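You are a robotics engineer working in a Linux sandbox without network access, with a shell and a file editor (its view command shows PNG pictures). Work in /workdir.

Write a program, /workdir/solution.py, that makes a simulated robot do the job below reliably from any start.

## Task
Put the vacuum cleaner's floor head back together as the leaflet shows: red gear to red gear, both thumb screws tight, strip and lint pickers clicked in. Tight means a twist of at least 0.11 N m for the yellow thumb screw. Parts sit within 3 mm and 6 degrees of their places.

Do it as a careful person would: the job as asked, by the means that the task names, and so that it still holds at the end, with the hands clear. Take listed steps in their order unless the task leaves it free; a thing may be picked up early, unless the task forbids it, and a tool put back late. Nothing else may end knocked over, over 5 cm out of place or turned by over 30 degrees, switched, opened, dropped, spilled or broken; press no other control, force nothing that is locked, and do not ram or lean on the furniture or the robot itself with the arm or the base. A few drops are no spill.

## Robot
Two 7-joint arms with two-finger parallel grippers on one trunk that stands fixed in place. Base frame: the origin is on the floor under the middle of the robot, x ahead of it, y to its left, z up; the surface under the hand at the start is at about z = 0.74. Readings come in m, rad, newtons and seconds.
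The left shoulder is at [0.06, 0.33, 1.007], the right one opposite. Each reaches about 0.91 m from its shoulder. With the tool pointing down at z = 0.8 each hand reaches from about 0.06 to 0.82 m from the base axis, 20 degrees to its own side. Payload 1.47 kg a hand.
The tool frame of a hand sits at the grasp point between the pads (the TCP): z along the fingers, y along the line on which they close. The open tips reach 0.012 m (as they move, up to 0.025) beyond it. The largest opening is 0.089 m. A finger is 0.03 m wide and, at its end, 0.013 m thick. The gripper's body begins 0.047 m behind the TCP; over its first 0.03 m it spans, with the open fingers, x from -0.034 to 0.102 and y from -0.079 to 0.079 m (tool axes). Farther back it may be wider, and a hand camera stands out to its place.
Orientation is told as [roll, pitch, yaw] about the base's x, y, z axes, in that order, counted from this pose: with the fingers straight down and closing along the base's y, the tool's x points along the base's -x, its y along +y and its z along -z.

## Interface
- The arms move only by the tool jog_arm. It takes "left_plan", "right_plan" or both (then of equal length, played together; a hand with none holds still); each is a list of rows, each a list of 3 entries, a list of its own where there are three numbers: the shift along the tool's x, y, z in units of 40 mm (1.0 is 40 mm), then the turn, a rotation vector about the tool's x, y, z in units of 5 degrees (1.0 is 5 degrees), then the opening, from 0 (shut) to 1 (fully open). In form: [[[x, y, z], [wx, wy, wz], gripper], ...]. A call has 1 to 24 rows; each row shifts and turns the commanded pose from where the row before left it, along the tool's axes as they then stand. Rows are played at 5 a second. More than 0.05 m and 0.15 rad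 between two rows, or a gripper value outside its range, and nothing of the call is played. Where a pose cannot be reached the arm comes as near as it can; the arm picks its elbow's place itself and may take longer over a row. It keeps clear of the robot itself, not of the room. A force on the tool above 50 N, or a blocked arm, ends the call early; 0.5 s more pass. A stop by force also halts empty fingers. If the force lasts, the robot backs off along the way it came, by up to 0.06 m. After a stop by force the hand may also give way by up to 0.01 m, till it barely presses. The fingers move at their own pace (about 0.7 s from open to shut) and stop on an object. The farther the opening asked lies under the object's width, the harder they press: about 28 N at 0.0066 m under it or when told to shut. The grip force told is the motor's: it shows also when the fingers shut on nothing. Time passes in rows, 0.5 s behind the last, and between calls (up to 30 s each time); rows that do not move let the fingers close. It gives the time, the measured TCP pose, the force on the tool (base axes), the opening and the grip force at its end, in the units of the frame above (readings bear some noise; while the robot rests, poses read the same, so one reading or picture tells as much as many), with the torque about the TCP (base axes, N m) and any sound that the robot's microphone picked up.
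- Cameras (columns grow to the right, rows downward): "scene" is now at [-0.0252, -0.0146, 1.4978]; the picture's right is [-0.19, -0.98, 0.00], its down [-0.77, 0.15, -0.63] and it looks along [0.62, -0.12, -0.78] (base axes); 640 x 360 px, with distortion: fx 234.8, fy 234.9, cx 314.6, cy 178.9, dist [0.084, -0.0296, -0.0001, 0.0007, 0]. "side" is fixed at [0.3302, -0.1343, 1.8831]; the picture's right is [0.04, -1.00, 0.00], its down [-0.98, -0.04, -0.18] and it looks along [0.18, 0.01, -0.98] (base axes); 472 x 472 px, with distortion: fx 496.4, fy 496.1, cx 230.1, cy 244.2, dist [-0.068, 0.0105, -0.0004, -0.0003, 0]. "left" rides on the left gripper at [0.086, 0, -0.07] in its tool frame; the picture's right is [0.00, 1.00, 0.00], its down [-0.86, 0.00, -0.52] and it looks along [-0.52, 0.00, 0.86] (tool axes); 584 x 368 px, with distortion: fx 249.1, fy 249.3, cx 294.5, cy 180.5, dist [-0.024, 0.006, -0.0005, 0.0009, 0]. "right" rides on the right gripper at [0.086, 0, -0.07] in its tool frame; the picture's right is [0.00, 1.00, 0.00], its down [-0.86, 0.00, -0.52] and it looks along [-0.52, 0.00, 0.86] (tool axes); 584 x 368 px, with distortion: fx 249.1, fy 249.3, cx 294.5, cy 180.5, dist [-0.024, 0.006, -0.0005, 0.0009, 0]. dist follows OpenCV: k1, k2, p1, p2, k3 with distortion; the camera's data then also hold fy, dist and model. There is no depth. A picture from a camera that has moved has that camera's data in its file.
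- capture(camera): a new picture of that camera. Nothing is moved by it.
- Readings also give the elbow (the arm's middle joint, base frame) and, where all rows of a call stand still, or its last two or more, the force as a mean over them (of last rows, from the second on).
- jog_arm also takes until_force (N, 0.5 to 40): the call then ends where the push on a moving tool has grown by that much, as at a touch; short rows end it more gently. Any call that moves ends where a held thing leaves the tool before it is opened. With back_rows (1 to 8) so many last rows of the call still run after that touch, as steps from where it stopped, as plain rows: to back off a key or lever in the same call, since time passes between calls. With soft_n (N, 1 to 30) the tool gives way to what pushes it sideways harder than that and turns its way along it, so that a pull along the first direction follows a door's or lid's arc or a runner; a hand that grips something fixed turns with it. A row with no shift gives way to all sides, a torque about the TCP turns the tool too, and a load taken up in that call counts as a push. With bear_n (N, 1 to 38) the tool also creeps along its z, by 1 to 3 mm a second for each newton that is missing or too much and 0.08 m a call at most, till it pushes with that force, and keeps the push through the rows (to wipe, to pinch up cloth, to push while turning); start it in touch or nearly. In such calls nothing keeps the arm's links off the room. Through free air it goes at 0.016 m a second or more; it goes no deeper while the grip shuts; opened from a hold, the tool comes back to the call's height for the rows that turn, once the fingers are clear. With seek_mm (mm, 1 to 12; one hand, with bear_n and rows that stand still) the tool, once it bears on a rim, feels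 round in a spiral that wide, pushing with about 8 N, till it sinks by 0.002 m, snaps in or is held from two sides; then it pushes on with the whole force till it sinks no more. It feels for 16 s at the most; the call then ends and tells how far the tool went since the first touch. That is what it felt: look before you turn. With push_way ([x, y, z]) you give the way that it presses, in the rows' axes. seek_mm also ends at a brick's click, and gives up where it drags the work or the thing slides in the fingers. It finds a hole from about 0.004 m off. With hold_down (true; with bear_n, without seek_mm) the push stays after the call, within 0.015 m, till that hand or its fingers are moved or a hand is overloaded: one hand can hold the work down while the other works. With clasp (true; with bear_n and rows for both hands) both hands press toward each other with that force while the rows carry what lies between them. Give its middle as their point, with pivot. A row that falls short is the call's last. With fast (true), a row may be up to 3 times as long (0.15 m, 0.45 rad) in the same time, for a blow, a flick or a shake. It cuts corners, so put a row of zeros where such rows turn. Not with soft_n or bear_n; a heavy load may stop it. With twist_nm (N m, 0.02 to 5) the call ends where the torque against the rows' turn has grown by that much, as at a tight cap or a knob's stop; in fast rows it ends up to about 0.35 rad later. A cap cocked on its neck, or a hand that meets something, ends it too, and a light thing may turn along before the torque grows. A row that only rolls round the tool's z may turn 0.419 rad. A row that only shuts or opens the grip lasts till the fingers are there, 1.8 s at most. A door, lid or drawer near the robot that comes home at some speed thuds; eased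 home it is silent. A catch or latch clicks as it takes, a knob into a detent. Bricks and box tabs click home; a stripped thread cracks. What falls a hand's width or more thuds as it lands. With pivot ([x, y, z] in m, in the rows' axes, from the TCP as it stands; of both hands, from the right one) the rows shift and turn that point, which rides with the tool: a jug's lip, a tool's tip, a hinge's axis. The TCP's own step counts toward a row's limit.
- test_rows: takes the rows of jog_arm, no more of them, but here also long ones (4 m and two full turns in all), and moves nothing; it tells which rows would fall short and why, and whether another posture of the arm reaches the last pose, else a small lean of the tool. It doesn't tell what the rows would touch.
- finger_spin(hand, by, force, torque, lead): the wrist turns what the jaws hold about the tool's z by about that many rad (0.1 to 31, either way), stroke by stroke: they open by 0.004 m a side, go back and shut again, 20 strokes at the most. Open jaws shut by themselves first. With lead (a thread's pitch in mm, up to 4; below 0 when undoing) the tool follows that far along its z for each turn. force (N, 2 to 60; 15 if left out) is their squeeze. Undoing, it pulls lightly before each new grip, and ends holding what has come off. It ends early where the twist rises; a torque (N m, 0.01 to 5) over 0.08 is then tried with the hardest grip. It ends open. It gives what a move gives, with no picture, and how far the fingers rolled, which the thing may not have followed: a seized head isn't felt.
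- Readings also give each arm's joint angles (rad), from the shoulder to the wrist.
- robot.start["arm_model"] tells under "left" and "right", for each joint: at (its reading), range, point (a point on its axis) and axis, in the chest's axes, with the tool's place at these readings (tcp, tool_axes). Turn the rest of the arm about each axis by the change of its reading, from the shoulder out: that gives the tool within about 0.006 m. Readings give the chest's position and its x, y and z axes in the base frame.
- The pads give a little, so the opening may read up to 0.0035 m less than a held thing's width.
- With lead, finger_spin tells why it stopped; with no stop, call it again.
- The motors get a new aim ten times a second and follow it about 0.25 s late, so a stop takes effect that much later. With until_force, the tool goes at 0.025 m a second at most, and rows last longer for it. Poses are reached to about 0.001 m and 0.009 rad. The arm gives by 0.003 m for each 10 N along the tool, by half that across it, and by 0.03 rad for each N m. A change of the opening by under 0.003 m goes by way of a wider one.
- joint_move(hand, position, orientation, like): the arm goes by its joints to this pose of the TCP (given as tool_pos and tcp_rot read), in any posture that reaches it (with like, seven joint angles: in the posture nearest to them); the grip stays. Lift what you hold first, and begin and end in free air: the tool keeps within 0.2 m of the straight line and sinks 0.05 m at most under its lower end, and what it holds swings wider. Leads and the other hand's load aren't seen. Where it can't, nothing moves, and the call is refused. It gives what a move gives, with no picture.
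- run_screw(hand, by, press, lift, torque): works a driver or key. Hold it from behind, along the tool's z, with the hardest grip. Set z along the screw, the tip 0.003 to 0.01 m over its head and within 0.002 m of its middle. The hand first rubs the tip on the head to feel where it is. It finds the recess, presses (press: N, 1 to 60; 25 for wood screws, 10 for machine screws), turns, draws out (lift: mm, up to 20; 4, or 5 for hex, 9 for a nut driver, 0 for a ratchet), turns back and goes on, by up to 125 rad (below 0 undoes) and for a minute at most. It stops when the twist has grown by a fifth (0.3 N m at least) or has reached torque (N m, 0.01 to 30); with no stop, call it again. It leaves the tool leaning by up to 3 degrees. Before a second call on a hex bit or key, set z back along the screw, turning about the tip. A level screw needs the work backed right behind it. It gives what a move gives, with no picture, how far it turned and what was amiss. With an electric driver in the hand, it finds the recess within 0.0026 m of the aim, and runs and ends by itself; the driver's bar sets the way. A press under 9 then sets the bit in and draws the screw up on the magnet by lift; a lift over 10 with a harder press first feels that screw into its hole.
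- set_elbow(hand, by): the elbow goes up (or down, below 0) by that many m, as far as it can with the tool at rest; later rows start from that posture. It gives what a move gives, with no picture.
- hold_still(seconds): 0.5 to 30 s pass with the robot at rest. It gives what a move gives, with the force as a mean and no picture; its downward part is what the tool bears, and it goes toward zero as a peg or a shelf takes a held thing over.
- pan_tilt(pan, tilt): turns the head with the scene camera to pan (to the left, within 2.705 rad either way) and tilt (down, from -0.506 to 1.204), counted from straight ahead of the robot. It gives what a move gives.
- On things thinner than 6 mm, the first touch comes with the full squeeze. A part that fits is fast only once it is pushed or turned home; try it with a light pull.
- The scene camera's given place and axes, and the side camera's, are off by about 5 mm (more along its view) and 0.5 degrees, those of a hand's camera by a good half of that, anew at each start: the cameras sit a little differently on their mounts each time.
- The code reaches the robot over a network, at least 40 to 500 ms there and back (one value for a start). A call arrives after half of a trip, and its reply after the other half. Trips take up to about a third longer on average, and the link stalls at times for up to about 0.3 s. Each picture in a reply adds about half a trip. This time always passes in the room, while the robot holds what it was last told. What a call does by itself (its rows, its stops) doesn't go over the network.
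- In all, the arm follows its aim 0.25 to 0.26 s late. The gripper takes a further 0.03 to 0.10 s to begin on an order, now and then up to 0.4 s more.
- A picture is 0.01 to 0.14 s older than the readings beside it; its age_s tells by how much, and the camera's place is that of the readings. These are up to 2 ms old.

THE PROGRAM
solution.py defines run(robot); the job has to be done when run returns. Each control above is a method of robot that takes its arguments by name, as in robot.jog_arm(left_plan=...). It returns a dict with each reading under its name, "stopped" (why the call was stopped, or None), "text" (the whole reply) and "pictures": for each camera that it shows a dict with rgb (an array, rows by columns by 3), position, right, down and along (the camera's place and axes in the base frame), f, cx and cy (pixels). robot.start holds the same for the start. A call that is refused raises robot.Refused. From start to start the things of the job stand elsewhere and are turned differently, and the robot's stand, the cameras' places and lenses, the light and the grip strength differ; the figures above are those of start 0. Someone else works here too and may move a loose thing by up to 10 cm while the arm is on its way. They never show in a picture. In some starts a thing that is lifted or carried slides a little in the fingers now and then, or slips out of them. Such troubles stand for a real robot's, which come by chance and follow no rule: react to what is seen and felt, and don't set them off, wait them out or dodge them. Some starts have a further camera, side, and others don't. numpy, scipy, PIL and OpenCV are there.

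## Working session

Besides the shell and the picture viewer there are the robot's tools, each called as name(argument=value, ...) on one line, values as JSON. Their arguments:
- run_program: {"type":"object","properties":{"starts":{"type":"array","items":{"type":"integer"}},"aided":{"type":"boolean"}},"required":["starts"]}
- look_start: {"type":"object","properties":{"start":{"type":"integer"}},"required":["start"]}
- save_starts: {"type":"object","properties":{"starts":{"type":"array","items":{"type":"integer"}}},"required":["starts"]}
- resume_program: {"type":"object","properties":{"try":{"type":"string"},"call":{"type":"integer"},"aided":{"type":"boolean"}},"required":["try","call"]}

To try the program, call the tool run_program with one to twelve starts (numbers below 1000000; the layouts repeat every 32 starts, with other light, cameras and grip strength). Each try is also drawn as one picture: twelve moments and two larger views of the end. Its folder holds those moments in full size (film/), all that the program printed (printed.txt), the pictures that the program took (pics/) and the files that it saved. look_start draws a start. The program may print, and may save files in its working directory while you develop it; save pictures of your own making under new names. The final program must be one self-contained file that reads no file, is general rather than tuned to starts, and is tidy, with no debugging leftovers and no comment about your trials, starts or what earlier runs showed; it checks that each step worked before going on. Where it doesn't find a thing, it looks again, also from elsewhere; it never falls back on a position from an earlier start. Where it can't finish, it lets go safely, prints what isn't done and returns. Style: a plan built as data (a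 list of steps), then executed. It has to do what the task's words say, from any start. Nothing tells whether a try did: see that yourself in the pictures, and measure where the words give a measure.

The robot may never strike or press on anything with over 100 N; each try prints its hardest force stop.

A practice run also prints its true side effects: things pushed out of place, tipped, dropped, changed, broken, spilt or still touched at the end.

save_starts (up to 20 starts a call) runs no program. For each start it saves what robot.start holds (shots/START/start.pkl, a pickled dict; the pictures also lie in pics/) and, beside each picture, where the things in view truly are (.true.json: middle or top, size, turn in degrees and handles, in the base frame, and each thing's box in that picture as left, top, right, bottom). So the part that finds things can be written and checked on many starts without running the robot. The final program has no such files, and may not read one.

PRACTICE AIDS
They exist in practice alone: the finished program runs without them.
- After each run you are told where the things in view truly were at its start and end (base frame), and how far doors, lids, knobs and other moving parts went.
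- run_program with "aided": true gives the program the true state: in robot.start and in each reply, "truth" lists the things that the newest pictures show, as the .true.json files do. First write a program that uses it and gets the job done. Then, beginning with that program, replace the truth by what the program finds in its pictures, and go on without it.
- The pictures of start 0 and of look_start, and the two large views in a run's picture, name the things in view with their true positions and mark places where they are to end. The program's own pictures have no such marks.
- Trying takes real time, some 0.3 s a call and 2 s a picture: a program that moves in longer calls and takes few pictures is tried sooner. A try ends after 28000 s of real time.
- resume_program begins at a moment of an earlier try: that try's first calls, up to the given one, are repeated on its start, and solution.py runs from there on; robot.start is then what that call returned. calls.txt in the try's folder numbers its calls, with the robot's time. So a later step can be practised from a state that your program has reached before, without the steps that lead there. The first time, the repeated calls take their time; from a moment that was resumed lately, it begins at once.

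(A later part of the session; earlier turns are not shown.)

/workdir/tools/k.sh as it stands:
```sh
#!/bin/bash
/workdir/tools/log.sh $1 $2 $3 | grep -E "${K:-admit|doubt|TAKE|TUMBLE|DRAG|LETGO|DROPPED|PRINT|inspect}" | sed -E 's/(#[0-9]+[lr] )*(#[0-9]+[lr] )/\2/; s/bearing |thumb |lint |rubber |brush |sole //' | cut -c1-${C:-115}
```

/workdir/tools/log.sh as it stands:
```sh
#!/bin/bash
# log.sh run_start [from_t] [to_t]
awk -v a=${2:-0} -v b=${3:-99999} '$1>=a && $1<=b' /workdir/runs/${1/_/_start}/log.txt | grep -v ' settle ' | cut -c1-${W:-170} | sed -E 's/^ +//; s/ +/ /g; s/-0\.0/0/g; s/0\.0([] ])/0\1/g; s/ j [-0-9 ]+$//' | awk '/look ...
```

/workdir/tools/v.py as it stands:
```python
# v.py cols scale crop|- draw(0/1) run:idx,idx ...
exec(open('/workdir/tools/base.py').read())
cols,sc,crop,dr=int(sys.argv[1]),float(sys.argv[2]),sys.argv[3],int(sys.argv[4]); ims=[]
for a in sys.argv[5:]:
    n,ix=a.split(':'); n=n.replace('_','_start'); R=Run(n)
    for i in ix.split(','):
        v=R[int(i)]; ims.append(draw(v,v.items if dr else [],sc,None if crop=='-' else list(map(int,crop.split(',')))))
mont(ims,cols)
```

run_program(starts=[135,155,140,148,150,144,145,146,147,149,151,173])

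```text
start 135: the program ran to its end; ended at 1160 s after 635 calls; force stops 0; side effects: none; picture: runs/031_start135/film.png
truly, at the start (base frame, m): vacuum head housing middle [0.459, -0.116, 0.757], turned -91.0 degrees; brush roller middle [0.731, -0.09, 0.755], turned 91.0 degrees; sole plate middle [0.524, -0.445, 0.749], turned 163.0 degrees; white bearing block middle [0.344, 0.252, 0.755], turned 27.0 degrees; grey wheel middle [0.609, 0.17, 0.768], turned -98.0 degrees; white bearing block middle [0.492, 0.161, 0.755], turned 25.0 degrees; grey wheel middle [0.598, 0.101, 0.768], turned -98.0 degrees; rubber strip middle [0.615, -0.156, 0.754], turned -85.0 degrees; yellow thumb screw middle [0.457, 0.091, 0.752], turned 48.0 degrees; red lint picker middle [0.409, 0.124, 0.747], turned -177.0 degrees; yellow thumb screw middle [0.425, 0.317, 0.752], turned 163.0 degrees; red lint picker middle [0.32, -0.019, 0.747], turned 94.0 degrees; roller stand middle [0.645, -0.154, 0.756], turned -85.0 degrees; wheel holder middle [0.58, 0.139, 0.755], turned -98.0 degrees; leaflet middle [0.843, -0.174, 0.873], turned -94.0 degrees
truly, at the end (base frame, m): vacuum head housing middle [0.458, -0.122, 0.757], turned -92.0 degrees; brush roller middle [0.393, -0.119, 0.768], turned -92.0 degrees; sole plate middle [0.43, -0.121, 0.776], turned -92.0 degrees; white bearing block middle [0.39, -0.237, 0.759], turned 88.0 degrees; grey wheel middle [0.472, -0.067, 0.77], turned -92.0 degrees; white bearing block middle [0.397, -0.003, 0.759], turned 88.0 degrees; grey wheel middle [0.47, -0.177, 0.77], turned -91.0 degrees; rubber strip middle [0.433, -0.121, 0.786], turned -92.0 degrees; yellow thumb screw middle [0.468, -0.233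, 0.775], turned 29.0 degrees; red lint picker middle [0.472, -0.101, 0.784], turned -92.0 degrees; yellow thumb screw middle [0.474, -0.011, 0.775], turned 143.0 degrees; red lint picker middle [0.471, -0.144, 0.784], turned 89.0 degrees
1152 The floor head is together.

start 155: the program ran to its end; ended at 1554 s after 772 calls; force stops 0; side effects: none; picture: runs/031_start155/film.png
truly, at the start (base frame, m): vacuum head housing middle [0.56, -0.071, 0.757], turned -89.0 degrees; brush roller middle [0.84, -0.03, 0.755], turned 89.0 degrees; sole plate middle [0.577, -0.413, 0.749], turned -118.0 degrees; white bearing block middle [0.749, 0.153, 0.755], turned 1.0 degrees; grey wheel middle [0.679, 0.205, 0.768], turned -90.0 degrees; white bearing block middle [0.525, 0.248, 0.755], turned -39.0 degrees; grey wheel middle [0.679, 0.135, 0.768], turned -90.0 degrees; rubber strip middle [0.712, -0.078, 0.754], turned -85.0 degrees; yellow thumb screw middle [0.523, 0.18, 0.752], turned -79.0 degrees; red lint picker middle [0.438, 0.116, 0.747], turned -42.0 degrees; yellow thumb screw middle [0.467, 0.164, 0.752], turned 57.0 degrees; red lint picker middle [0.457, 0.265, 0.747], turned -58.0 degrees; roller stand middle [0.742, -0.075, 0.756], turned -85.0 degrees; wheel holder middle [0.655, 0.17, 0.755], turned -90.0 degrees
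truly, at the end (base frame, m): vacuum head housing middle [0.56, -0.071, 0.757], turned -91.0 degrees; brush roller middle [0.494, -0.069, 0.768], turned -91.0 degrees; sole plate middle [0.531, -0.071, 0.776], turned -91.0 degrees; white bearing block middle [0.496, 0.047, 0.759], turned 89.0 degrees; grey wheel middle [0.571, -0.126, 0.77], turned -91.0 degrees; white bearing block middle [0.493, -0.187, 0.759], turned 89.0 degrees; grey wheel middle [0.573, -0.016, 0.77], turned -90.0 degrees; rubber strip middle [0.534, -0.071, 0.786], turned -91.0 degrees; yellow thumb screw middle [0.574, 0.039, 0.775], turned -99.0 degrees; red lint picker middle [0.572, -0.093, 0.784], turned -91.0 degrees; yellow thumb screw middle [0.571, -0.183, 0.775], turned 41.0 degrees; red lint picker middle [0.573, -0.05, 0.784], turned -91.0 degrees
170   the left hand was held up on its way: stopped in row 13 (left hand): the held thing left the tool; the commanded pose is now the measured one
1548 The floor head is together.

start 140: the program ran to its end; ended at 3604 s after 1730 calls; force stops 0; side effects: none; picture: runs/031_start140/film.png
truly, at the start (base frame, m): vacuum head housing middle [0.435, -0.05, 0.757], turned 87.0 degrees; brush roller middle [0.655, -0.033, 0.77], turned -83.0 degrees; sole plate middle [0.502, -0.411, 0.749], turned 109.0 degrees; white bearing block middle [0.313, 0.204, 0.755], turned 56.0 degrees; grey wheel middle [0.493, 0.309, 0.768], turned -85.0 degrees; white bearing block middle [0.642, 0.235, 0.755], turned -78.0 degrees; grey wheel middle [0.5, 0.239, 0.768], turned -85.0 degrees; rubber strip middle [0.604, -0.039, 0.754], turned -83.0 degrees; yellow thumb screw middle [0.439, 0.146, 0.752], turned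 33.0 degrees; red lint picker middle [0.392, 0.385, 0.747], turned 86.0 degrees; yellow thumb screw middle [0.698, 0.306, 0.752], turned 144.0 degrees; red lint picker middle [0.371, 0.223, 0.747], turned 100.0 degrees; roller stand middle [0.634, -0.036, 0.756], turned -83.0 degrees; wheel holder middle [0.473, 0.272, 0.755], turned -85.0 degrees; leaflet middle [0.843, -0.03, 0.873], turned -91.0 degrees
truly, at the end (base frame, m): vacuum head housing middle [0.435, -0.05, 0.757], turned 87.0 degrees; brush roller middle [0.5, -0.052, 0.768], turned 87.0 degrees; sole plate middle [0.502, -0.411, 0.749], turned 109.0 degrees; white bearing block middle [0.494, -0.17, 0.759], turned 87.0 degrees; grey wheel middle [0.446, 0.028, 0.763], turned 61.0 degrees; white bearing block middle [0.505, 0.064, 0.759], turned -93.0 degrees; grey wheel middle [0.42, -0.104, 0.77], turned -93.0 degrees; rubber strip middle [0.604, -0.039, 0.754], turned -83.0 degrees; yellow thumb screw middle [0.439, 0.146, 0.752], turned 33.0 degrees; red lint picker middle [0.392, 0.385, 0.747], turned 86.0 degrees; yellow thumb screw middle [0.698, 0.306, 0.752], turned 144.0 degrees; red lint picker middle [0.371, 0.223, 0.747], turned 100.0 degrees; wheel holder middle [0.473, 0.272, 0.755], turned -85.0 degrees
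427   the part slipped out of the fingers
3600   dev time cap
3600 Not done: wheels into their forks; sole plate onto the housing; thumb screws in and tight; strip clicked into its channel; lint pickers clicked into their pockets

start 148: the program ran to its end; ended at 1344 s after 722 calls; force stops 0; side effects: none; picture: runs/031_start148/film.png
truly, at the start (base frame, m): vacuum head housing middle [0.522, -0.125, 0.757], turned 88.0 degrees; brush roller middle [0.72, -0.167, 0.77], turned -89.0 degrees; sole plate middle [0.623, -0.446, 0.749], turned -175.0 degrees; white bearing block middle [0.727, 0.086, 0.755], turned 140.0 degrees; grey wheel middle [0.64, 0.139, 0.768], turned -93.0 degrees; white bearing block middle [0.455, 0.176, 0.755], turned -71.0 degrees; grey wheel middle [0.637, 0.069, 0.768], turned -93.0 degrees; rubber strip middle [0.668, -0.168, 0.754], turned -89.0 degrees; yellow thumb screw middle [0.524, 0.205, 0.752], turned 47.0 degrees; red lint picker middle [0.736, 0.147, 0.747], turned -71.0 degrees; yellow thumb screw middle [0.461, 0.121, 0.752], turned 108.0 degrees; red lint picker middle [0.669, 0.238, 0.747], turned -93.0 degrees; wheel holder middle [0.615, 0.106, 0.755], turned -93.0 degrees; roller stand middle [0.698, -0.167, 0.756], turned -89.0 degrees
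truly, at the end (base frame, m): vacuum head housing middle [0.519, -0.117, 0.757], turned 88.0 degrees; brush roller middle [0.584, -0.118, 0.768], turned 89.0 degrees; sole plate middle [0.548, -0.118, 0.776], turned 88.0 degrees; white bearing block middle [0.587, -0.002, 0.759], turned -91.0 degrees; grey wheel middle [0.505, -0.173, 0.77], turned -91.0 degrees; white bearing block middle [0.581, -0.236, 0.759], turned -91.0 degrees; grey wheel middle [0.508, -0.062, 0.77], turned -92.0 degrees; rubber strip middle [0.546, -0.117, 0.786], turned -91.0 degrees; yellow thumb screw middle [0.509, -0.006, 0.775], turned 25.0 degrees; red lint picker middle [0.506, -0.138, 0.784], turned -91.0 degrees; yellow thumb screw middle [0.503, -0.228, 0.775], turned 89.0 degrees; red lint picker middle [0.508, -0.095, 0.784], turned -91.0 degrees
1167   the lint picker is not where it was
1333 The floor head is together.

start 150: the program ran to its end; ended at 1158 s after 683 calls; force stops 0; side effects: none; picture: runs/031_start150/film.png
truly, at the start (base frame, m): vacuum head housing middle [0.519, -0.136, 0.757], turned 119.0 degrees; brush roller middle [0.775, -0.187, 0.77], turned -92.0 degrees; sole plate middle [0.595, -0.511, 0.749], turned 102.0 degrees; white bearing block middle [0.841, 0.039, 0.755], turned -151.0 degrees; grey wheel middle [0.679, 0.155, 0.768], turned -90.0 degrees; white bearing block middle [0.633, 0.266, 0.755], turned -32.0 degrees; grey wheel middle [0.679, 0.085, 0.768], turned -90.0 degrees; rubber strip middle [0.723, -0.185, 0.754], turned -92.0 degrees; yellow thumb screw middle [0.735, 0.103, 0.752], turned -134.0 degrees; red lint picker middle [0.564, 0.086, 0.747], turned 52.0 degrees; yellow thumb screw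 middle [0.551, 0.146, 0.752], turned -123.0 degrees; red lint picker middle [0.422, 0.088, 0.747], turned -10.0 degrees; wheel holder middle [0.655, 0.12, 0.755], turned -90.0 degrees; roller stand middle [0.753, -0.187, 0.756], turned -92.0 degrees
truly, at the end (base frame, m): vacuum head housing middle [0.521, -0.139, 0.757], turned 121.0 degrees; brush roller middle [0.577, -0.107, 0.768], turned 121.0 degrees; sole plate middle [0.546, -0.124, 0.776], turned 121.0 degrees; white bearing block middle [0.637, -0.207, 0.759], turned 121.0 degrees; grey wheel middle [0.481, -0.098, 0.77], turned -59.0 degrees; white bearing block middle [0.517, -0.006, 0.759], turned 121.0 degrees; grey wheel middle [0.538, -0.193, 0.77], turned -59.0 degrees; rubber strip middle [0.544, -0.126, 0.786], turned -59.0 degrees; yellow thumb screw middle [0.453, -0.051, 0.775], turned -147.0 degrees; red lint picker middle [0.521, -0.164, 0.784], turned 121.0 degrees; yellow thumb screw middle [0.567, -0.241, 0.775], turned -142.0 degrees; red lint picker middle [0.499, -0.127, 0.784], turned -59.0 degrees
1151 The floor head is together.

start 144: the program ran to its end; ended at 1284 s after 764 calls; force stops 0; side effects: none; picture: runs/031_start144/film.png
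truly, at the start (base frame, m): vacuum head housing middle [0.49, -0.123, 0.757], turned -79.0 degrees; brush roller middle [0.583, -0.312, 0.755], turned -177.0 degrees; sole plate middle [0.605, -0.529, 0.749], turned -12.0 degrees; white bearing block middle [0.637, 0.285, 0.755], turned -123.0 degrees; grey wheel middle [0.629, 0.155, 0.768], turned -90.0 degrees; white bearing block middle [0.505, 0.096, 0.755], turned -73.0 degrees; grey wheel middle [0.629, 0.085, 0.768], turned -90.0 degrees; rubber strip middle [0.658, -0.151, 0.754], turned -89.0 degrees; yellow thumb screw middle [0.464, 0.277, 0.752], turned -43.0 degrees; red lint picker middle [0.523, 0.17, 0.747], turned 60.0 degrees; yellow thumb screw middle [0.711, 0.048, 0.752], turned 127.0 degrees; red lint picker middle [0.444, 0.084, 0.747], turned -72.0 degrees; roller stand middle [0.688, -0.15, 0.756], turned -89.0 degrees; wheel holder middle [0.605, 0.12, 0.755], turned -90.0 degrees
truly, at the end (base frame, m): vacuum head housing middle [0.488, -0.124, 0.757], turned -79.0 degrees; brush roller middle [0.424, -0.137, 0.768], turned -79.0 degrees; sole plate middle [0.46, -0.129, 0.776], turned -79.0 degrees; white bearing block middle [0.402, -0.021, 0.759], turned -79.0 degrees; grey wheel middle [0.491, -0.068, 0.77], turned -80.0 degrees; white bearing block middle [0.446, -0.251, 0.759], turned -79.0 degrees; grey wheel middle [0.511, -0.176, 0.77], turned -79.0 degrees; rubber strip middle [0.463, -0.129, 0.786], turned -79.0 degrees; yellow thumb screw middle [0.521, -0.231, 0.775], turned -5.0 degrees; red lint picker middle [0.505, -0.143, 0.784], turned 101.0 degrees; yellow thumb screw middle [0.48, -0.012, 0.775], turned 102.0 degrees; red lint picker middle [0.497, -0.1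, 0.784], turned -79.0 degrees
486   the fingers did not get the thumb screw
1278 The floor head is together.

start 145: the program ran to its end; ended at 1339 s after 683 calls; force stops 0; side effects: none; picture: runs/031_start145/film.png
truly, at the start (base frame, m): vacuum head housing middle [0.488, -0.108, 0.757], turned -98.0 degrees; brush roller middle [0.723, -0.068, 0.77], turned -89.0 degrees; sole plate middle [0.617, -0.454, 0.749], turned -25.0 degrees; white bearing block middle [0.426, 0.238, 0.755], turned 79.0 degrees; grey wheel middle [0.65, 0.211, 0.768], turned -87.0 degrees; white bearing block middle [0.559, 0.321, 0.755], turned -113.0 degrees; grey wheel middle [0.654, 0.141, 0.768], turned -87.0 degrees; rubber strip middle [0.671, -0.069, 0.754], turned -89.0 degrees; yellow thumb screw middle [0.72, 0.223, 0.752], turned -27.0 degrees; red lint picker middle [0.432, 0.101, 0.747], turned 164.0 degrees; yellow thumb screw middle [0.478, 0.11, 0.752], turned 101.0 degrees; red lint picker middle [0.482, 0.264, 0.747], turned -6.0 degrees; roller stand middle [0.701, -0.068, 0.756], turned -89.0 degrees; wheel holder middle [0.629, 0.175, 0.755], turned -87.0 degrees; leaflet middle [0.882, -0.038, 0.873], turned -94.0 degrees
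truly, at the end (base frame, m): vacuum head housing middle [0.497, -0.109, 0.757], turned -102.0 degrees; brush roller middle [0.434, -0.097, 0.768], turned -102.0 degrees; sole plate middle [0.47, -0.103, 0.776], turned -102.0 degrees; white bearing block middle [0.458, 0.019, 0.759], turned 78.0 degrees; grey wheel middle [0.521, -0.057, 0.77], turned -102.0 degrees; white bearing block middle [0.41, -0.21, 0.759], turned -102.0 degrees; grey wheel middle [0.499, -0.166, 0.77], turned -102.0 degrees; rubber strip middle [0.473, -0.103, 0.786], turned -102.0 degrees; yellow thumb screw middle [0.533, -0.003, 0.775], turned -41.0 degrees; red lint picker middle [0.506, -0.132, 0.784], turned 78.0 degrees; yellow thumb screw middle [0.488, -0.22, 0.775], turned 26.0 degrees; red lint picker middle [0.515, -0.09, 0.784], turned 78.0 degrees
1329 The floor head is together.

start 146: the program ran to its end; ended at 1199 s after 677 calls; force stops 0; side effects: none; picture: runs/031_start146/film.png
truly, at the start (base frame, m): vacuum head housing middle [0.597, -0.153, 0.757], turned -83.0 degrees; brush roller middle [0.811, -0.092, 0.77], turned -95.0 degrees; sole plate middle [0.703, -0.413, 0.749], turned -1.0 degrees; white bearing block middle [0.583, 0.115, 0.755], turned -148.0 degrees; grey wheel middle [0.725, 0.207, 0.768], turned -82.0 degrees; white bearing block middle [0.669, 0.034, 0.755], turned 178.0 degrees; grey wheel middle [0.734, 0.138, 0.768], turned -82.0 degrees; rubber strip middle [0.76, -0.087, 0.754], turned -95.0 degrees; yellow thumb screw middle [0.503, 0.2, 0.752], turned -151.0 degrees; red lint picker middle [0.616, 0.046, 0.747], turned -13.0 degrees; yellow thumb screw middle [0.588, 0.165, 0.752], turned -176.0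 degrees; red lint picker middle [0.802, 0.2, 0.747], turned -129.0 degrees; roller stand middle [0.79, -0.09, 0.756], turned -95.0 degrees; wheel holder middle [0.706, 0.169, 0.755], turned -82.0 degrees
truly, at the end (base frame, m): vacuum head housing middle [0.594, -0.155, 0.757], turned -85.0 degrees; brush roller middle [0.528, -0.16, 0.768], turned -85.0 degrees; sole plate middle [0.566, -0.157, 0.776], turned -84.0 degrees; white bearing block middle [0.54, -0.277, 0.759], turned -85.0 degrees; grey wheel middle [0.601, -0.098, 0.77], turned -85.0 degrees; white bearing block middle [0.517, -0.044, 0.759], turned -85.0 degrees; grey wheel middle [0.612, -0.207, 0.77], turned -85.0 degrees; rubber strip middle [0.568, -0.157, 0.786], turned -84.0 degrees; yellow thumb screw middle [0.617, -0.264, 0.775], turned -162.0 degrees; red lint picker middle [0.609, -0.174, 0.784], turned -84.0 degrees; yellow thumb screw middle [0.596, -0.043, 0.775], turned 167.0 degrees; red lint picker middle [0.605, -0.132, 0.784], turned -85.0 degrees
1195 The floor head is together.

start 147: the program ran to its end; ended at 1220 s after 667 calls; force stops 0; side effects: none; picture: runs/031_start147/film.png
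truly, at the start (base frame, m): vacuum head housing middle [0.455, -0.247, 0.757], turned -90.0 degrees; brush roller middle [0.668, -0.258, 0.77], turned -94.0 degrees; sole plate middle [0.51, -0.58, 0.749], turned 29.0 degrees; white bearing block middle [0.345, 0.014, 0.755], turned -50.0 degrees; grey wheel middle [0.519, 0.056, 0.768], turned -81.0 degrees; white bearing block middle [0.611, 0.061, 0.755], turned 95.0 degrees; grey wheel middle [0.53, -0.013, 0.768], turned -81.0 degrees; rubber strip middle [0.617, -0.254, 0.754], turned -94.0 degrees; yellow thumb screw middle [0.627, -0.057, 0.752], turned 8.0 degrees; red lint picker middle [0.421, 0.147, 0.747], turned 82.0 degrees; yellow thumb screw middle [0.318, -0.195, 0.752], turned -44.0 degrees; red lint picker middle [0.396, -0.042, 0.747], turned -110.0 degrees; wheel holder middle [0.501, 0.018, 0.755], turned -81.0 degrees; roller stand middle [0.647, -0.256, 0.756], turned -94.0 degrees; leaflet middle [0.839, -0.221, 0.873], turned -91.0 degrees
truly, at the end (base frame, m): vacuum head housing middle [0.457, -0.251, 0.757], turned -91.0 degrees; brush roller middle [0.391, -0.251, 0.768], turned -91.0 degrees; sole plate middle [0.429, -0.251, 0.776], turned -91.0 degrees; white bearing block middle [0.389, -0.367, 0.759], turned -91.0 degrees; grey wheel middle [0.469, -0.306, 0.77], turned 89.0 degrees; white bearing block middle [0.394, -0.133, 0.759], turned 89.0 degrees; grey wheel middle [0.471, -0.196, 0.77], turned -91.0 degrees; rubber strip middle [0.431, -0.251, 0.786], turned -91.0 degrees; yellow thumb screw middle [0.468, -0.362, 0.775], turned -13.0 degrees; red lint picker middle [0.471, -0.23, 0.784], turned 89.0 degrees; yellow thumb screw middle [0.472, -0.14, 0.775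], turned -62.0 degrees; red lint picker middle [0.47, -0.273, 0.784], turned -91.0 degrees
1216 The floor head is together.

start 149: the program ran to its end; ended at 1353 s after 661 calls; force stops 0; side effects: none; picture: runs/031_start149/film.png
truly, at the start (base frame, m): vacuum head housing middle [0.555, -0.15, 0.757], turned -90.0 degrees; brush roller middle [0.761, -0.121, 0.77], turned -92.0 degrees; sole plate middle [0.67, -0.47, 0.749], turned 83.0 degrees; white bearing block middle [0.495, 0.107, 0.755], turned 58.0 degrees; grey wheel middle [0.72, 0.144, 0.768], turned -94.0 degrees; white bearing block middle [0.577, 0.046, 0.755], turned -126.0 degrees; grey wheel middle [0.715, 0.075, 0.768], turned -94.0 degrees; rubber strip middle [0.709, -0.119, 0.754], turned -92.0 degrees; yellow thumb screw middle [0.809, 0.165, 0.752], turned -154.0 degrees; red lint picker middle [0.601, 0.25, 0.747], turned -86.0 degrees; yellow thumb screw middle [0.663, 0.249, 0.752], turned -162.0 degrees; red lint picker middle [0.464, 0.033, 0.747], turned -100.0 degrees; wheel holder middle [0.694, 0.111, 0.755], turned -94.0 degrees; roller stand middle [0.739, -0.12, 0.756], turned -92.0 degrees
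truly, at the end (base frame, m): vacuum head housing middle [0.551, -0.149, 0.757], turned -92.0 degrees; brush roller middle [0.486, -0.145, 0.768], turned -92.0 degrees; sole plate middle [0.523, -0.148, 0.776], turned -92.0 degrees; white bearing block middle [0.481, -0.263, 0.759], turned 88.0 degrees; grey wheel middle [0.566, -0.095, 0.77], turned -92.0 degrees; white bearing block middle [0.491, -0.029, 0.759], turned -93.0 degrees; grey wheel middle [0.561, -0.205, 0.77], turned -92.0 degrees; rubber strip middle [0.525, -0.148, 0.786], turned -92.0 degrees; yellow thumb screw middle [0.559, -0.261, 0.775], turned 169.0 degrees; red lint picker middle [0.565, -0.128, 0.784], turned -92.0 degrees; yellow thumb screw middle [0.569, -0.039, 0.775], turned 168.0 degrees; red lint picker middle [0.563, -0.171, 0.784], turned -92.0 degrees
1345 The floor head is together.

start 151: the program ran to its end; ended at 1202 s after 672 calls; force stops 0; side effects: none; picture: runs/031_start151/film.png
truly, at the start (base frame, m): vacuum head housing middle [0.476, -0.088, 0.757], turned -91.0 degrees; brush roller middle [0.704, -0.07, 0.77], turned -100.0 degrees; sole plate middle [0.608, -0.468, 0.749], turned 82.0 degrees; white bearing block middle [0.636, 0.305, 0.755], turned -116.0 degrees; grey wheel middle [0.639, 0.205, 0.768], turned -97.0 degrees; white bearing block middle [0.431, 0.221, 0.755], turned 117.0 degrees; grey wheel middle [0.631, 0.136, 0.768], turned -97.0 degrees; rubber strip middle [0.653, -0.061, 0.754], turned -100.0 degrees; yellow thumb screw middle [0.49, 0.16, 0.752], turned -73.0 degrees; red lint picker middle [0.494, 0.262, 0.747], turned -107.0 degrees; yellow thumb screw middle [0.709, 0.196, 0.752], turned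 94.0 degrees; red lint picker middle [0.743, 0.137, 0.747], turned -142.0 degrees; roller stand middle [0.682, -0.066, 0.756], turned -100.0 degrees; wheel holder middle [0.612, 0.173, 0.755], turned -97.0 degrees
truly, at the end (base frame, m): vacuum head housing middle [0.473, -0.083, 0.757], turned -90.0 degrees; brush roller middle [0.409, -0.082, 0.768], turned -90.0 degrees; sole plate middle [0.445, -0.083, 0.776], turned -91.0 degrees; white bearing block middle [0.41, 0.034, 0.759], turned -90.0 degrees; grey wheel middle [0.487, -0.029, 0.77], turned -90.0 degrees; white bearing block middle [0.408, -0.2, 0.759], turned 90.0 degrees; grey wheel middle [0.486, -0.138, 0.77], turned -91.0 degrees; rubber strip middle [0.448, -0.083, 0.786], turned -91.0 degrees; yellow thumb screw middle [0.486, -0.194, 0.775], turned -89.0 degrees; red lint picker middle [0.487, -0.061, 0.784], turned -91.0 degrees; yellow thumb screw middle [0.487, 0.028, 0.775], turned 76.0 degrees; red lint picker middle [0.487, -0.104, 0.784], turned -91.0 degrees
521   the right hand was held up on its way: stopped in row 8 (right hand): the held thing left the tool; the commanded pose is now the measured one
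1196 The floor head is together.

start 173: the program ran to its end; ended at 1378 s after 668 calls; force stops 0; side effects: none; picture: runs/031_start173/film.png
truly, at the start (base frame, m): vacuum head housing middle [0.54, -0.195, 0.757], turned -98.0 degrees; brush roller middle [0.755, -0.179, 0.77], turned -92.0 degrees; sole plate middle [0.576, -0.524, 0.749], turned -16.0 degrees; white bearing block middle [0.679, 0.205, 0.755], turned 50.0 degrees; grey wheel middle [0.653, 0.096, 0.768], turned -111.0 degrees; white bearing block middle [0.829, -0.043, 0.755], turned 175.0 degrees; grey wheel middle [0.627, 0.031, 0.768], turned -111.0 degrees; rubber strip middle [0.703, -0.177, 0.754], turned -92.0 degrees; yellow thumb screw middle [0.457, 0.15, 0.752], turned 93.0 degrees; red lint picker middle [0.776, 0.076, 0.747], turned -9.0 degrees; yellow thumb screw middle [0.519, 0.193, 0.752], turned -13.0 degrees; red lint picker middle [0.499, 0.029, 0.747], turned -24.0 degrees; wheel holder middle [0.618, 0.072, 0.755], turned -111.0 degrees; roller stand middle [0.733, -0.178, 0.756], turned -92.0 degrees
truly, at the end (base frame, m): vacuum head housing middle [0.533, -0.192, 0.757], turned -100.0 degrees; brush roller middle [0.47, -0.18, 0.768], turned -100.0 degrees; sole plate middle [0.506, -0.187, 0.776], turned -100.0 degrees; white bearing block middle [0.49, -0.066, 0.759], turned 80.0 degrees; grey wheel middle [0.556, -0.141, 0.77], turned -100.0 degrees; white bearing block middle [0.45, -0.296, 0.759], turned 80.0 degrees; grey wheel middle [0.537, -0.249, 0.77], turned -100.0 degrees; rubber strip middle [0.508, -0.188, 0.786], turned -100.0 degrees; yellow thumb screw middle [0.527, -0.304, 0.775], turned 83.0 degrees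; red lint picker middle [0.55, -0.173, 0.784], turned -100.0 degrees; yellow thumb screw middle [0.565, -0.085, 0.775], turned -25.0 degrees; red lint picker middle [0.543, -0.216, 0.784], turned -100.0 degrees
1373 The floor head is together.
```

```bash
cd /workdir; tools/log.sh 031_140 380 440 | cut -c1-200;  tools/k.sh 031_140 420 3600 | cut -c1-130 | head -70; ls -la --time-style=full-iso runs/031_*/log.txt | awk '{print $7,$9}'
```

```text
382.1 touch [1.0 0.6 -1.1][0.3 -0.1 -0.2] F [0.1 0.3 2.2] w 15.8 
#34l 386.0 housing [0.3 0.2 0][0 0 0] 0.78
395.6 press [-0.2 -0.5 -0.7][-0.3 -0.2 -0.2] F [-1.2 2.6 8.8] w 0 
397.2 FELT wheel [-0.7] ''
#35l 398.3 housing [-0.2 -0.2 0][0 0 0] 0.77
398.3 TAKE wheel left cost 0.3 lean 0 w 14 [493.9 306.8 768.0][0 0 -84.4]
#36l 404.2 confirm wheel holder [-0.6 0.2 0][0 0 -0.2] 0.70 (wide 0.70)
404.2 confirm wheel [-0.2 1.4 0][0 0 -1.5] 0.44 (wide 0.44)
412.8 shut [0.2 -0.1 0.4][-0.2 0.1 0.2] F [0 0.2 0.3] w 15.4 
#37l 413.8 memorise [0.1 0 -0.3][0 0 0]
415.7 carry lean 0 stop 0.0
#38l 427.1 DROPPED wheel [424.3 4.9 858.1][179.8 -5.0 -0.5]
427.1 PRINT the part slipped out of the fingers
#39l 436.4 housing [-0.6 0.3 0][0 0 0] 0.72
#38l 427.1 DROPPED wheel [424.3 4.9 858.1][179.8 -5.0 -0.5]
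427.1 PRINT the part slipped out of the fingers
#43l 458.0 inspect wheel [449.6 48.6 777.0][0 0 0]
458.0 admit wheel [448.0 24.2 765.1][-29.4 -11.1 -135.9] 0.66
458.0 DRAG wheel left [-6.4 6.4 0] lean 0
#47l 526.4 inspect wheel [456.0 36.4 754.0][0 0 0]
526.4 admit wheel [445.1 27.0 765.2][-7.7 22.3 37.4] 0.69
526.4 DRAG wheel left [2.3 -8.7 0] lean 0
#51l 593.5 inspect wheel [451.0 45.8 777.0][0 0 0]
593.5 admit wheel [447.6 25.7 764.7][-31.2 -12.9 -132.0] 0.69
593.5 DRAG wheel left [-0.9 -0.5 0] lean 0
#55l 660.4 inspect wheel [450.9 47.1 777.0][0 0 0]
660.4 admit wheel [447.3 25.8 764.4][-32.9 -14.0 -130.7] 0.70
660.4 DRAG wheel left [1.0 -0.3 0] lean 0
#59l 728.6 inspect wheel [450.7 47.1 777.0][0 0 0]
728.6 admit wheel [447.0 25.8 764.0][-37.0 -16.9 -126.7] 0.67
728.6 DRAG wheel left [0.7 0.7 0] lean 0
#63l 795.3 inspect wheel [450.4 47.1 777.0][0 0 0]
795.3 admit wheel [447.1 26.3 763.8][-36.7 -17.5 -124.8] 0.70
795.3 DRAG wheel left [0.3 -1.0 0] lean 0
#67l 862.1 inspect wheel [450.4 47.6 777.0][0 0 0]
862.1 admit wheel [447.0 26.2 763.7][-36.5 -17.3 -125.1] 0.69
862.1 DRAG wheel left [1.0 -0.3 0] lean 0
#71l 930 inspect wheel [450.3 47.6 777.0][0 0 0]
930 admit wheel [447.1 26.3 763.8][-36.5 -17.5 -124.7] 0.68
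930 DRAG wheel left [-0.7 -0.7 0] lean 0
#75l 997.5 inspect wheel [450.4 47.7 777.0][0 0 0]
997.5 admit wheel [446.8 26.3 764.0][-36.6 -17.2 -125.6] 0.67
997.5 DRAG wheel left [0.7 0.7 0] lean 0
#79l 1063.5 inspect wheel [450.2 47.6 777.0][0 0 0]
1063.5 admit wheel [447.2 26.2 763.9][-37.0 -17.5 -125.1] 0.67
1063.5 DRAG wheel left [0.3 -1.0 0] lean 0
#83l 1130.9 inspect wheel [450.6 47.5 777.0][0 0 0]
1130.9 admit wheel [447.0 26.0 763.7][-37.3 -17.5 -125.3] 0.65
1130.9 DRAG wheel left [1.0 -0.3 0] lean 0
#87l 1198.5 inspect wheel [450.3 47.3 777.0][0 0 0]
1198.5 admit wheel [447.0 26.1 763.9][-14.4 30.7 48.8] 0.68
1198.5 DRAG wheel left [-0.7 -0.7 0] lean 0
#91l 1265.6 inspect wheel [450.4 47.4 777.0][0 0 0]
1265.6 admit wheel [446.9 26.1 763.7][-36.8 -17.3 -125.2] 0.67
1265.6 DRAG wheel left [0.7 0.7 0] lean 0
#95l 1331.7 inspect wheel [450.3 47.4 777.0][0 0 0]
1331.7 admit wheel [446.7 26.8 763.9][-15.2 30.8 51.0] 0.68
1331.7 DRAG wheel left [-0.3 1.0 0] lean 0
#99l 1398.2 inspect wheel [450.1 48.1 777.0][0 0 0]
1398.2 admit wheel [446.5 27.4 764.0][-36.8 -19.3 -120.2] 0.67
1398.2 DRAG wheel left [0.3 -1.0 0] lean 0
#103l 1465.6 inspect wheel [449.8 48.7 777.0][0 0 0]
1465.6 admit wheel [446.5 27.4 763.6][-36.2 -19.0 -120.2] 0.68
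1465.6 DRAG wheel left [1.0 -0.3 0] lean 0
#107l 1533.8 inspect wheel [449.9 48.7 777.0][0 0 0]
1533.8 admit wheel [446.5 27.0 763.6][-16.7 31.7 53.7] 0.67
1533.8 DRAG wheel left [-0.7 -0.7 0] lean 0
#111l 1603.0 inspect wheel [449.9 48.4 777.0][0 0 0]
1603.0 admit wheel [446.5 27.5 763.8][-36.0 -19.0 -120.1] 0.68
1603.0 DRAG wheel left [-1.0 0.3 0] lean 0
#115l 1670.5 inspect wheel [449.8 46.4 777.0][0 0 0]
1670.5 admit wheel [446.3 27.7 763.7][-36.3 -20 -118.0] 0.68
1670.5 DRAG wheel left [0.7 0.7 0] lean 0
#119l 1737.5 inspect wheel [449.7 46.5 777.0][0 0 0]
1737.5 admit wheel [446.2 27.9 763.8][-36.9 -20.6 -117.1] 0.67
1737.5 DRAG wheel left [-0.3 1.0 0] lean 0
#123l 1805.6 inspect wheel [449.6 46.8 777.0][0 0 0]
1805.6 admit wheel [446.2 28.2 764.1][-18.4 31.9 58.1] 0.66
1805.6 DRAG wheel left [0.3 -1.0 0] lean 0
#127l 1873.3 inspect wheel [449.6 47.1 777.0][0 0 0]
1873.3 admit wheel [446.3 28.3 763.7][-35.8 -20.6 -115.8] 0.68
1873.3 DRAG wheel left [1.0 -0.3 0] lean 0
#131l 1939.4 inspect wheel [449.7 44.7 777.0][0 0 0]
1939.4 admit wheel [446.3 28.3 763.7][-18.4 31.3 58.9] 0.68
03:34:21.823900641 runs/031_start135/log.txt
05:11:08.136245785 runs/031_start140/log.txt
03:37:02.851910213 runs/031_start144/log.txt
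03:37:59.053795686 runs/031_start145/log.txt
03:35:09.851903496 runs/031_start146/log.txt
03:34:51.319902394 runs/031_start147/log.txt
03:38:22.447914944 runs/031_start148/log.txt
03:36:56.211909818 runs/031_start149/log.txt
03:35:59.516522781 runs/031_start150/log.txt
03:35:20.334457536 runs/031_start151/log.txt
03:41:30.083926098 runs/031_start155/log.txt
03:37:11.655910736 runs/031_start173/log.txt
```

```bash
cd /workdir; cat src/f_finf.py; grep -n "WHEEL\b" -A8 src/c_parts.py | head -40
```

```text
# ------------------------------------------------------------------ finding a part in any pose

DIRECTIONS = 8
ROLLS = {ROLLER.name: [0], STRIP.name: (0, 45, 90, 135), PLATE.name: (0, 7, -7, 14, -14)}   # of the long parts
SQUARE = [pose(turn=vector) for vector in Rotation.create_group('O').as_rotvec()]


def tilt_of(kind, where):
    """How far (degrees) a part is from upright."""
    return np.degrees(np.arccos(np.clip(max(where[2, :3] @ alike[:3, 2] for alike in kind.alike), -1, 1)))


def same_pose(kind, A, B, millimetres, degrees):
    return any(agree(A @ alike, B, millimetres, degrees) for alike in kind.alike)


@functools.lru_cache(maxsize=None)
def all_turns(name):
    """Orientations that cover all in which a small part may lie, each differing visibly from the others."""
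    kind = PARTS[name]
    corners = np.array(list(itertools.product(*zip(kind.shape.low, kind.shape.high))))[:4] - kind.shape.centre
    turns = np.vstack([[(turn(z=yaw) @ square)[:3, :3] for yaw in range(0, 90, 2) for square in SQUARE],
                       Rotation.random(40000, random_state=0).as_matrix()])
    tree, left = cKDTree((turns @ corners.T).reshape(len(turns), -1)), np.ones(len(turns), bool)
    alikes = np.array([alike[:3, :3] @ corners.T for alike in kind.alike])
    chosen = []
    for i, one in enumerate(turns):
        if left[i]:
            chosen.append(pose(turn=Rotation.from_matrix(one).as_rotvec()))
            for near in tree.query_ball_point((one @ alikes).reshape(len(alikes), -1), 8 * MM):
                left[near] = False
    return chosen


def turns_near(kind, yaw):
    """Orientations in which a long part may lie with about this yaw, either way round."""
    return [turn(z=yaw + more + about) @ turn(y=pitch) @ turn(x=roll)
            for more in range(-6, 7, 2) for about in ([0] if kind is STRIP else (0, 180))
            for pitch in range(-18, 19, 3) for roll in ROLLS[kind.name]]


def edge_maps(view, border):
    """For each direction a padded image that is 1 on edges across it, and falls off beside them."""
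    across, down = (cv2.Sobel(view.levels, -1, k, 1 - k) * np.float32((1, 1.5, 1.5)) / 8 for k in (1, 0))
    slopes = np.array([np.linalg.norm(across * np.cos(angle) + down * np.sin(angle), axis=2)
                       for angle in np.arange(DIRECTIONS) * np.pi / DIRECTIONS]) / view.levels[..., 0]
    strength = np.clip((slopes - 0.015) / 0.06, 0, 1) * (slopes / (slopes.max(axis=0) + 1e-6)) ** 4
    falloff = -(np.mgrid[-3:4, -3:4] ** 2).sum(axis=0) / 18
    maps = grey_dilation(strength, structure=falloff[None]).astype(np.float32)
    return np.pad(maps, ((0, 0), (border, border), (border, border)))


def likely_poses(views, kind, turns, centre, reach, table):
    """For each turn the place within reach (m) of a centre whose edges and colour suit the views; the best first."""
    grid = np.mgrid[-1:1:21j, -1:1:21j, -1:1:21j].reshape(3, -1).T * reach + centre
    grid = grid[grid[:, 2] > table]
    tinted = np.mean([view.read(cv2.GaussianBlur(view.share(kind.paint[0][0]), (0, 0), 5), view.project(grid))
                      for view in views], axis=0)
    prepared = []
    for view in views:
        shifts = np.clip(np.round(view.project(grid) - view.project(centre)).astype(int), -100, 100)
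        prepared.append((view, edge_maps(view, 100), shifts.min(axis=0), shifts - shifts.min(axis=0)))
    found = []
    for turned in turns:
        where, merit = pose(centre) @ turned @ pose(-kind.shape.centre), 0
        for view, maps, first, shifts in prepared:
            _, pixels, normals = view.edges(kind.shape, where)
            directions = np.round(np.arctan2(*normals.T[::-1]) / np.pi * DIRECTIONS).astype(int) % DIRECTIONS
            width, height = shifts.max(axis=0) + 1
            some = list(zip(np.round(pixels).astype(int) + first + 100, directions))[::len(pixels) // 60 + 1]
            image = np.zeros((height, width), np.float32)
            for (x, y), k in some:
                image += maps[k, y:y + height, x:x + width]
            merit = merit + image[shifts[:, 1], shifts[:, 0]] / max(len(some), 20)
        above_table = kind.shape.lowest(where) - centre[2] + grid[:, 2] > table - 4 * MM
        merit = merit * (0.6 + 0.4 * np.minimum(tinted / 0.5, 1)) * above_table
        found.append(Fit(moved(where, grid[merit.argmax()] - centre), merit.max() / len(views)))
    return sorted(found, key=lambda f: -f.score)


def fit_freely(views, kind, guess, others):
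    """Refines all six numbers of a pose."""
    frame = pose(apply(guess, kind.shape.centre))
    inner = inverse(frame) @ guess
    x, score = solve_edges(lambda n: [(view, kind.shape, frame @ nudge(n) @ inner, others) for view in views],
                           (6, 6, 6, 15, 15, 15), (5, 5, 4, 3) + FINE)
    return Fit(frame @ nudge(x) @ inner, score)


def plausibility(kind, where, table, others):
    """About 1 if a part can lie so; less if it floats or sinks into something, more if it is upright."""
    bearers = [body for body in others if body[0] is not LEAFLET.shape]

    def meets(lift, margin):
        there = raised(where, lift)
        return kind.shape.lowest(there) < table or touches(kind.shape, there, bearers, margin)

    upright = tilt_of(kind, where) < 8
    may_be_in_hole = upright and kind is SCREW
    sunk = 0 if may_be_in_hole else sum(meets(lift, -1.0) for lift in (0.8, 1.6, 2.6, 4.0))
    floating = sum(not meets(-depth, 0.5) for depth in (2.5, 10.0))
    return 0.85 ** sunk * 0.7 ** floating * (1.12 if upright else 1.0)


def tidied(kind, where, table):
    """The pose with a round part's y axis level, and set square on the table if it nearly is."""
    if kind in (ROLLER, WHEEL):
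        where = where @ turn(x=np.degrees(np.arctan2(-where[2, 1], where[2, 2])))
    elif kind is SCREW:
        where = where @ turn(z=np.degrees(np.arctan2(where[2, 1], where[2, 0])))
    if abs(kind.shape.lowest(where) - table) > 2 * MM:
        return where
    axis = where[:3, np.abs(where[2, :3]).argmax()]
    if abs(axis[2]) > np.cos(np.radians(5 if is_small(kind) else 1)):
        centre = apply(where, kind.shape.centre)
        where = pose(centre, np.cross(axis, UP) * np.sign(axis[2])) @ pose(-centre) @ where
    return moved(where, UP * (table - kind.shape.lowest(where)))


def identify(views, kind, lead, table, others):
    """Fits of a part that lies in any pose near the lead, as views from several sides show it."""
    turns = all_turns(kind.name) if is_small(kind) else turns_near(kind, yaw_of(lead))
    rough = likely_poses(views, kind, turns, np.maximum(lead[:3, 3], (-9, -9, table + 20 * MM)), 25 * MM, table)
    turns = [pose(turn=turn_of(where)) for where, _ in rough[:len(rough) // 2]]
    found = []
    for guess, _ in likely_poses(views, kind, turns, apply(rough[0].pose, kind.shape.centre), 12 * MM, table)[:14]:
        where, score = fit_freely(views, kind, guess, others)
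        tinted = 0.5 + 0.5 * paint_share(views, kind, where, others)
        found.append(Fit(tidied(kind, where, table), score * tinted * plausibility(kind, where, table, others)))
    return found


def leads(view, kind, table, area, things):
    """Rough middles of what shows in a part's colour and size, the likeliest first, and whether it lies amid wood."""
    alike = [thing.body for thing in things if thing.kind.paint[0][0] in (kind.paint[0][0], 'ink')]
    eye = view.camera[:3, 3]
    for guesses in patches([view], kind, UPRIGHT, table, area, alike, 12):
        seen = apply(guesses[0], np.array([*kind.shape.centre[:2], next(paint(kind, UPRIGHT))[1][:, 2].mean()]))
        heights = np.arange(table + 50 * MM, table, -MM)
        ray = eye + (seen - eye) * ((heights - eye[2]) / (seen[2] - eye[2]))[:, None]
        met, near = (np.any([thing.kind.shape.holds(apply(inverse(thing.pose), ray), margin) for thing in things],
                            axis=0) for margin in (0.0, 5 * MM))
        middle = pose(ray[max((met | (heights < table + 3 * MM)).argmax() - 10, 0)]) @ turn(z=yaw_of(guesses[0]))
        yield middle, not near.any() and stands_out([view], kind, guesses[0], table, []) > 0.7
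100:WHEEL = Kind('wheel', 2,
101-             Shape([rod(0, (0, 0), 19.9, (-5.1, 5.1)), rod(0, (0, 0), 10.9, (-7.05, 7.05)),
102-                    rod(0, (0, 0), 2.9, (-13.2, 13.2))], 1.5),
103-             [('grey', patch([0], (-12, 0, 12), [15]))], [a @ b for a in HALF_TURN for b in ROLLED], [UPRIGHT])
104-PLATE = Kind('sole plate', 1, plate_shape(),
105-             [('grey', patch((-122, -85, 85, 122), (-64, 16, 62), [9]))], [UPRIGHT], [UPRIGHT])
106-SCREW = Kind('thumb screw', 2, Shape([rod(2, (0, 0), 11.2, (14, 23.8)), rod(2, (0, 0), 2.8, (0.4, 14))], 1.0),
107-             [('yellow', patch((-5, 5), (-5, 5), [21]))], ANY_YAW, [UPRIGHT])
108-STRIP = Kind('rubber strip', 1, Shape([box((-99.8, 99.8), (-1.95, 1.95), (0, 17.6))], 2.0),
--
115:PARTS = {kind.name: kind for kind in (BLOCK, ROLLER, WHEEL, PLATE, SCREW, STRIP, PICKER)}
116-NESTS = {   # places on the stands that are made for a kind of part
117-    ROLLER.name: (STAND, [shift(0, 22.2, 30) @ half for half in HALF_TURN]),
118-    STRIP.name: (STAND, [shift(0, -29.6, 5)]),
119:    WHEEL.name: (HOLDER, [shift(s * 35, 24, 28) for s in SIDES]),
120-    SCREW.name: (HOLDER, [shift(s * 35, -33.7, 6) for s in SIDES])}
```

```bash
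cd /workdir; python3 tools/v.py 3 2.2 190,80,420,300 0 031_140:41,42,43,45,46,47,81,82,83; tools/log.sh 031_140 455 530 | cut -c1-220; tools/log.sh 031_140 593 620 | cut -c1-220
```

```text
#43l 458.0 inspect wheel [449.6 48.6 777.0][0 0 0]
458.0 admit wheel [448.0 24.2 765.1][-29.4 -11.1 -135.9] 0.66
458.0 DRAG wheel left [-6.4 6.4 0] lean 0
493.7 on top [0.6 -0.1 -1.5][0.2 0.2 0] F [1.0 -0.4 0.6] w 0.1 STOP
495.9 dragged [-5.1 5.1 -0.9][-0.1 -0.2 0.1] F [0.9 0.3 4.5] w 0.1 
#44l 509.4 confirm wheel holder [0.2 0.2 0][0 0 0] 0.68 (wide 0.68)
#45l #46l #47l 526.4 inspect wheel [456.0 36.4 754.0][0 0 0]
526.4 admit wheel [445.1 27.0 765.2][-7.7 22.3 37.4] 0.69
526.4 DRAG wheel left [2.3 -8.7 0] lean 0
#51l 593.5 inspect wheel [451.0 45.8 777.0][0 0 0]
593.5 admit wheel [447.6 25.7 764.7][-31.2 -12.9 -132.0] 0.69
593.5 DRAG wheel left [-0.9 -0.5 0] lean 0
```

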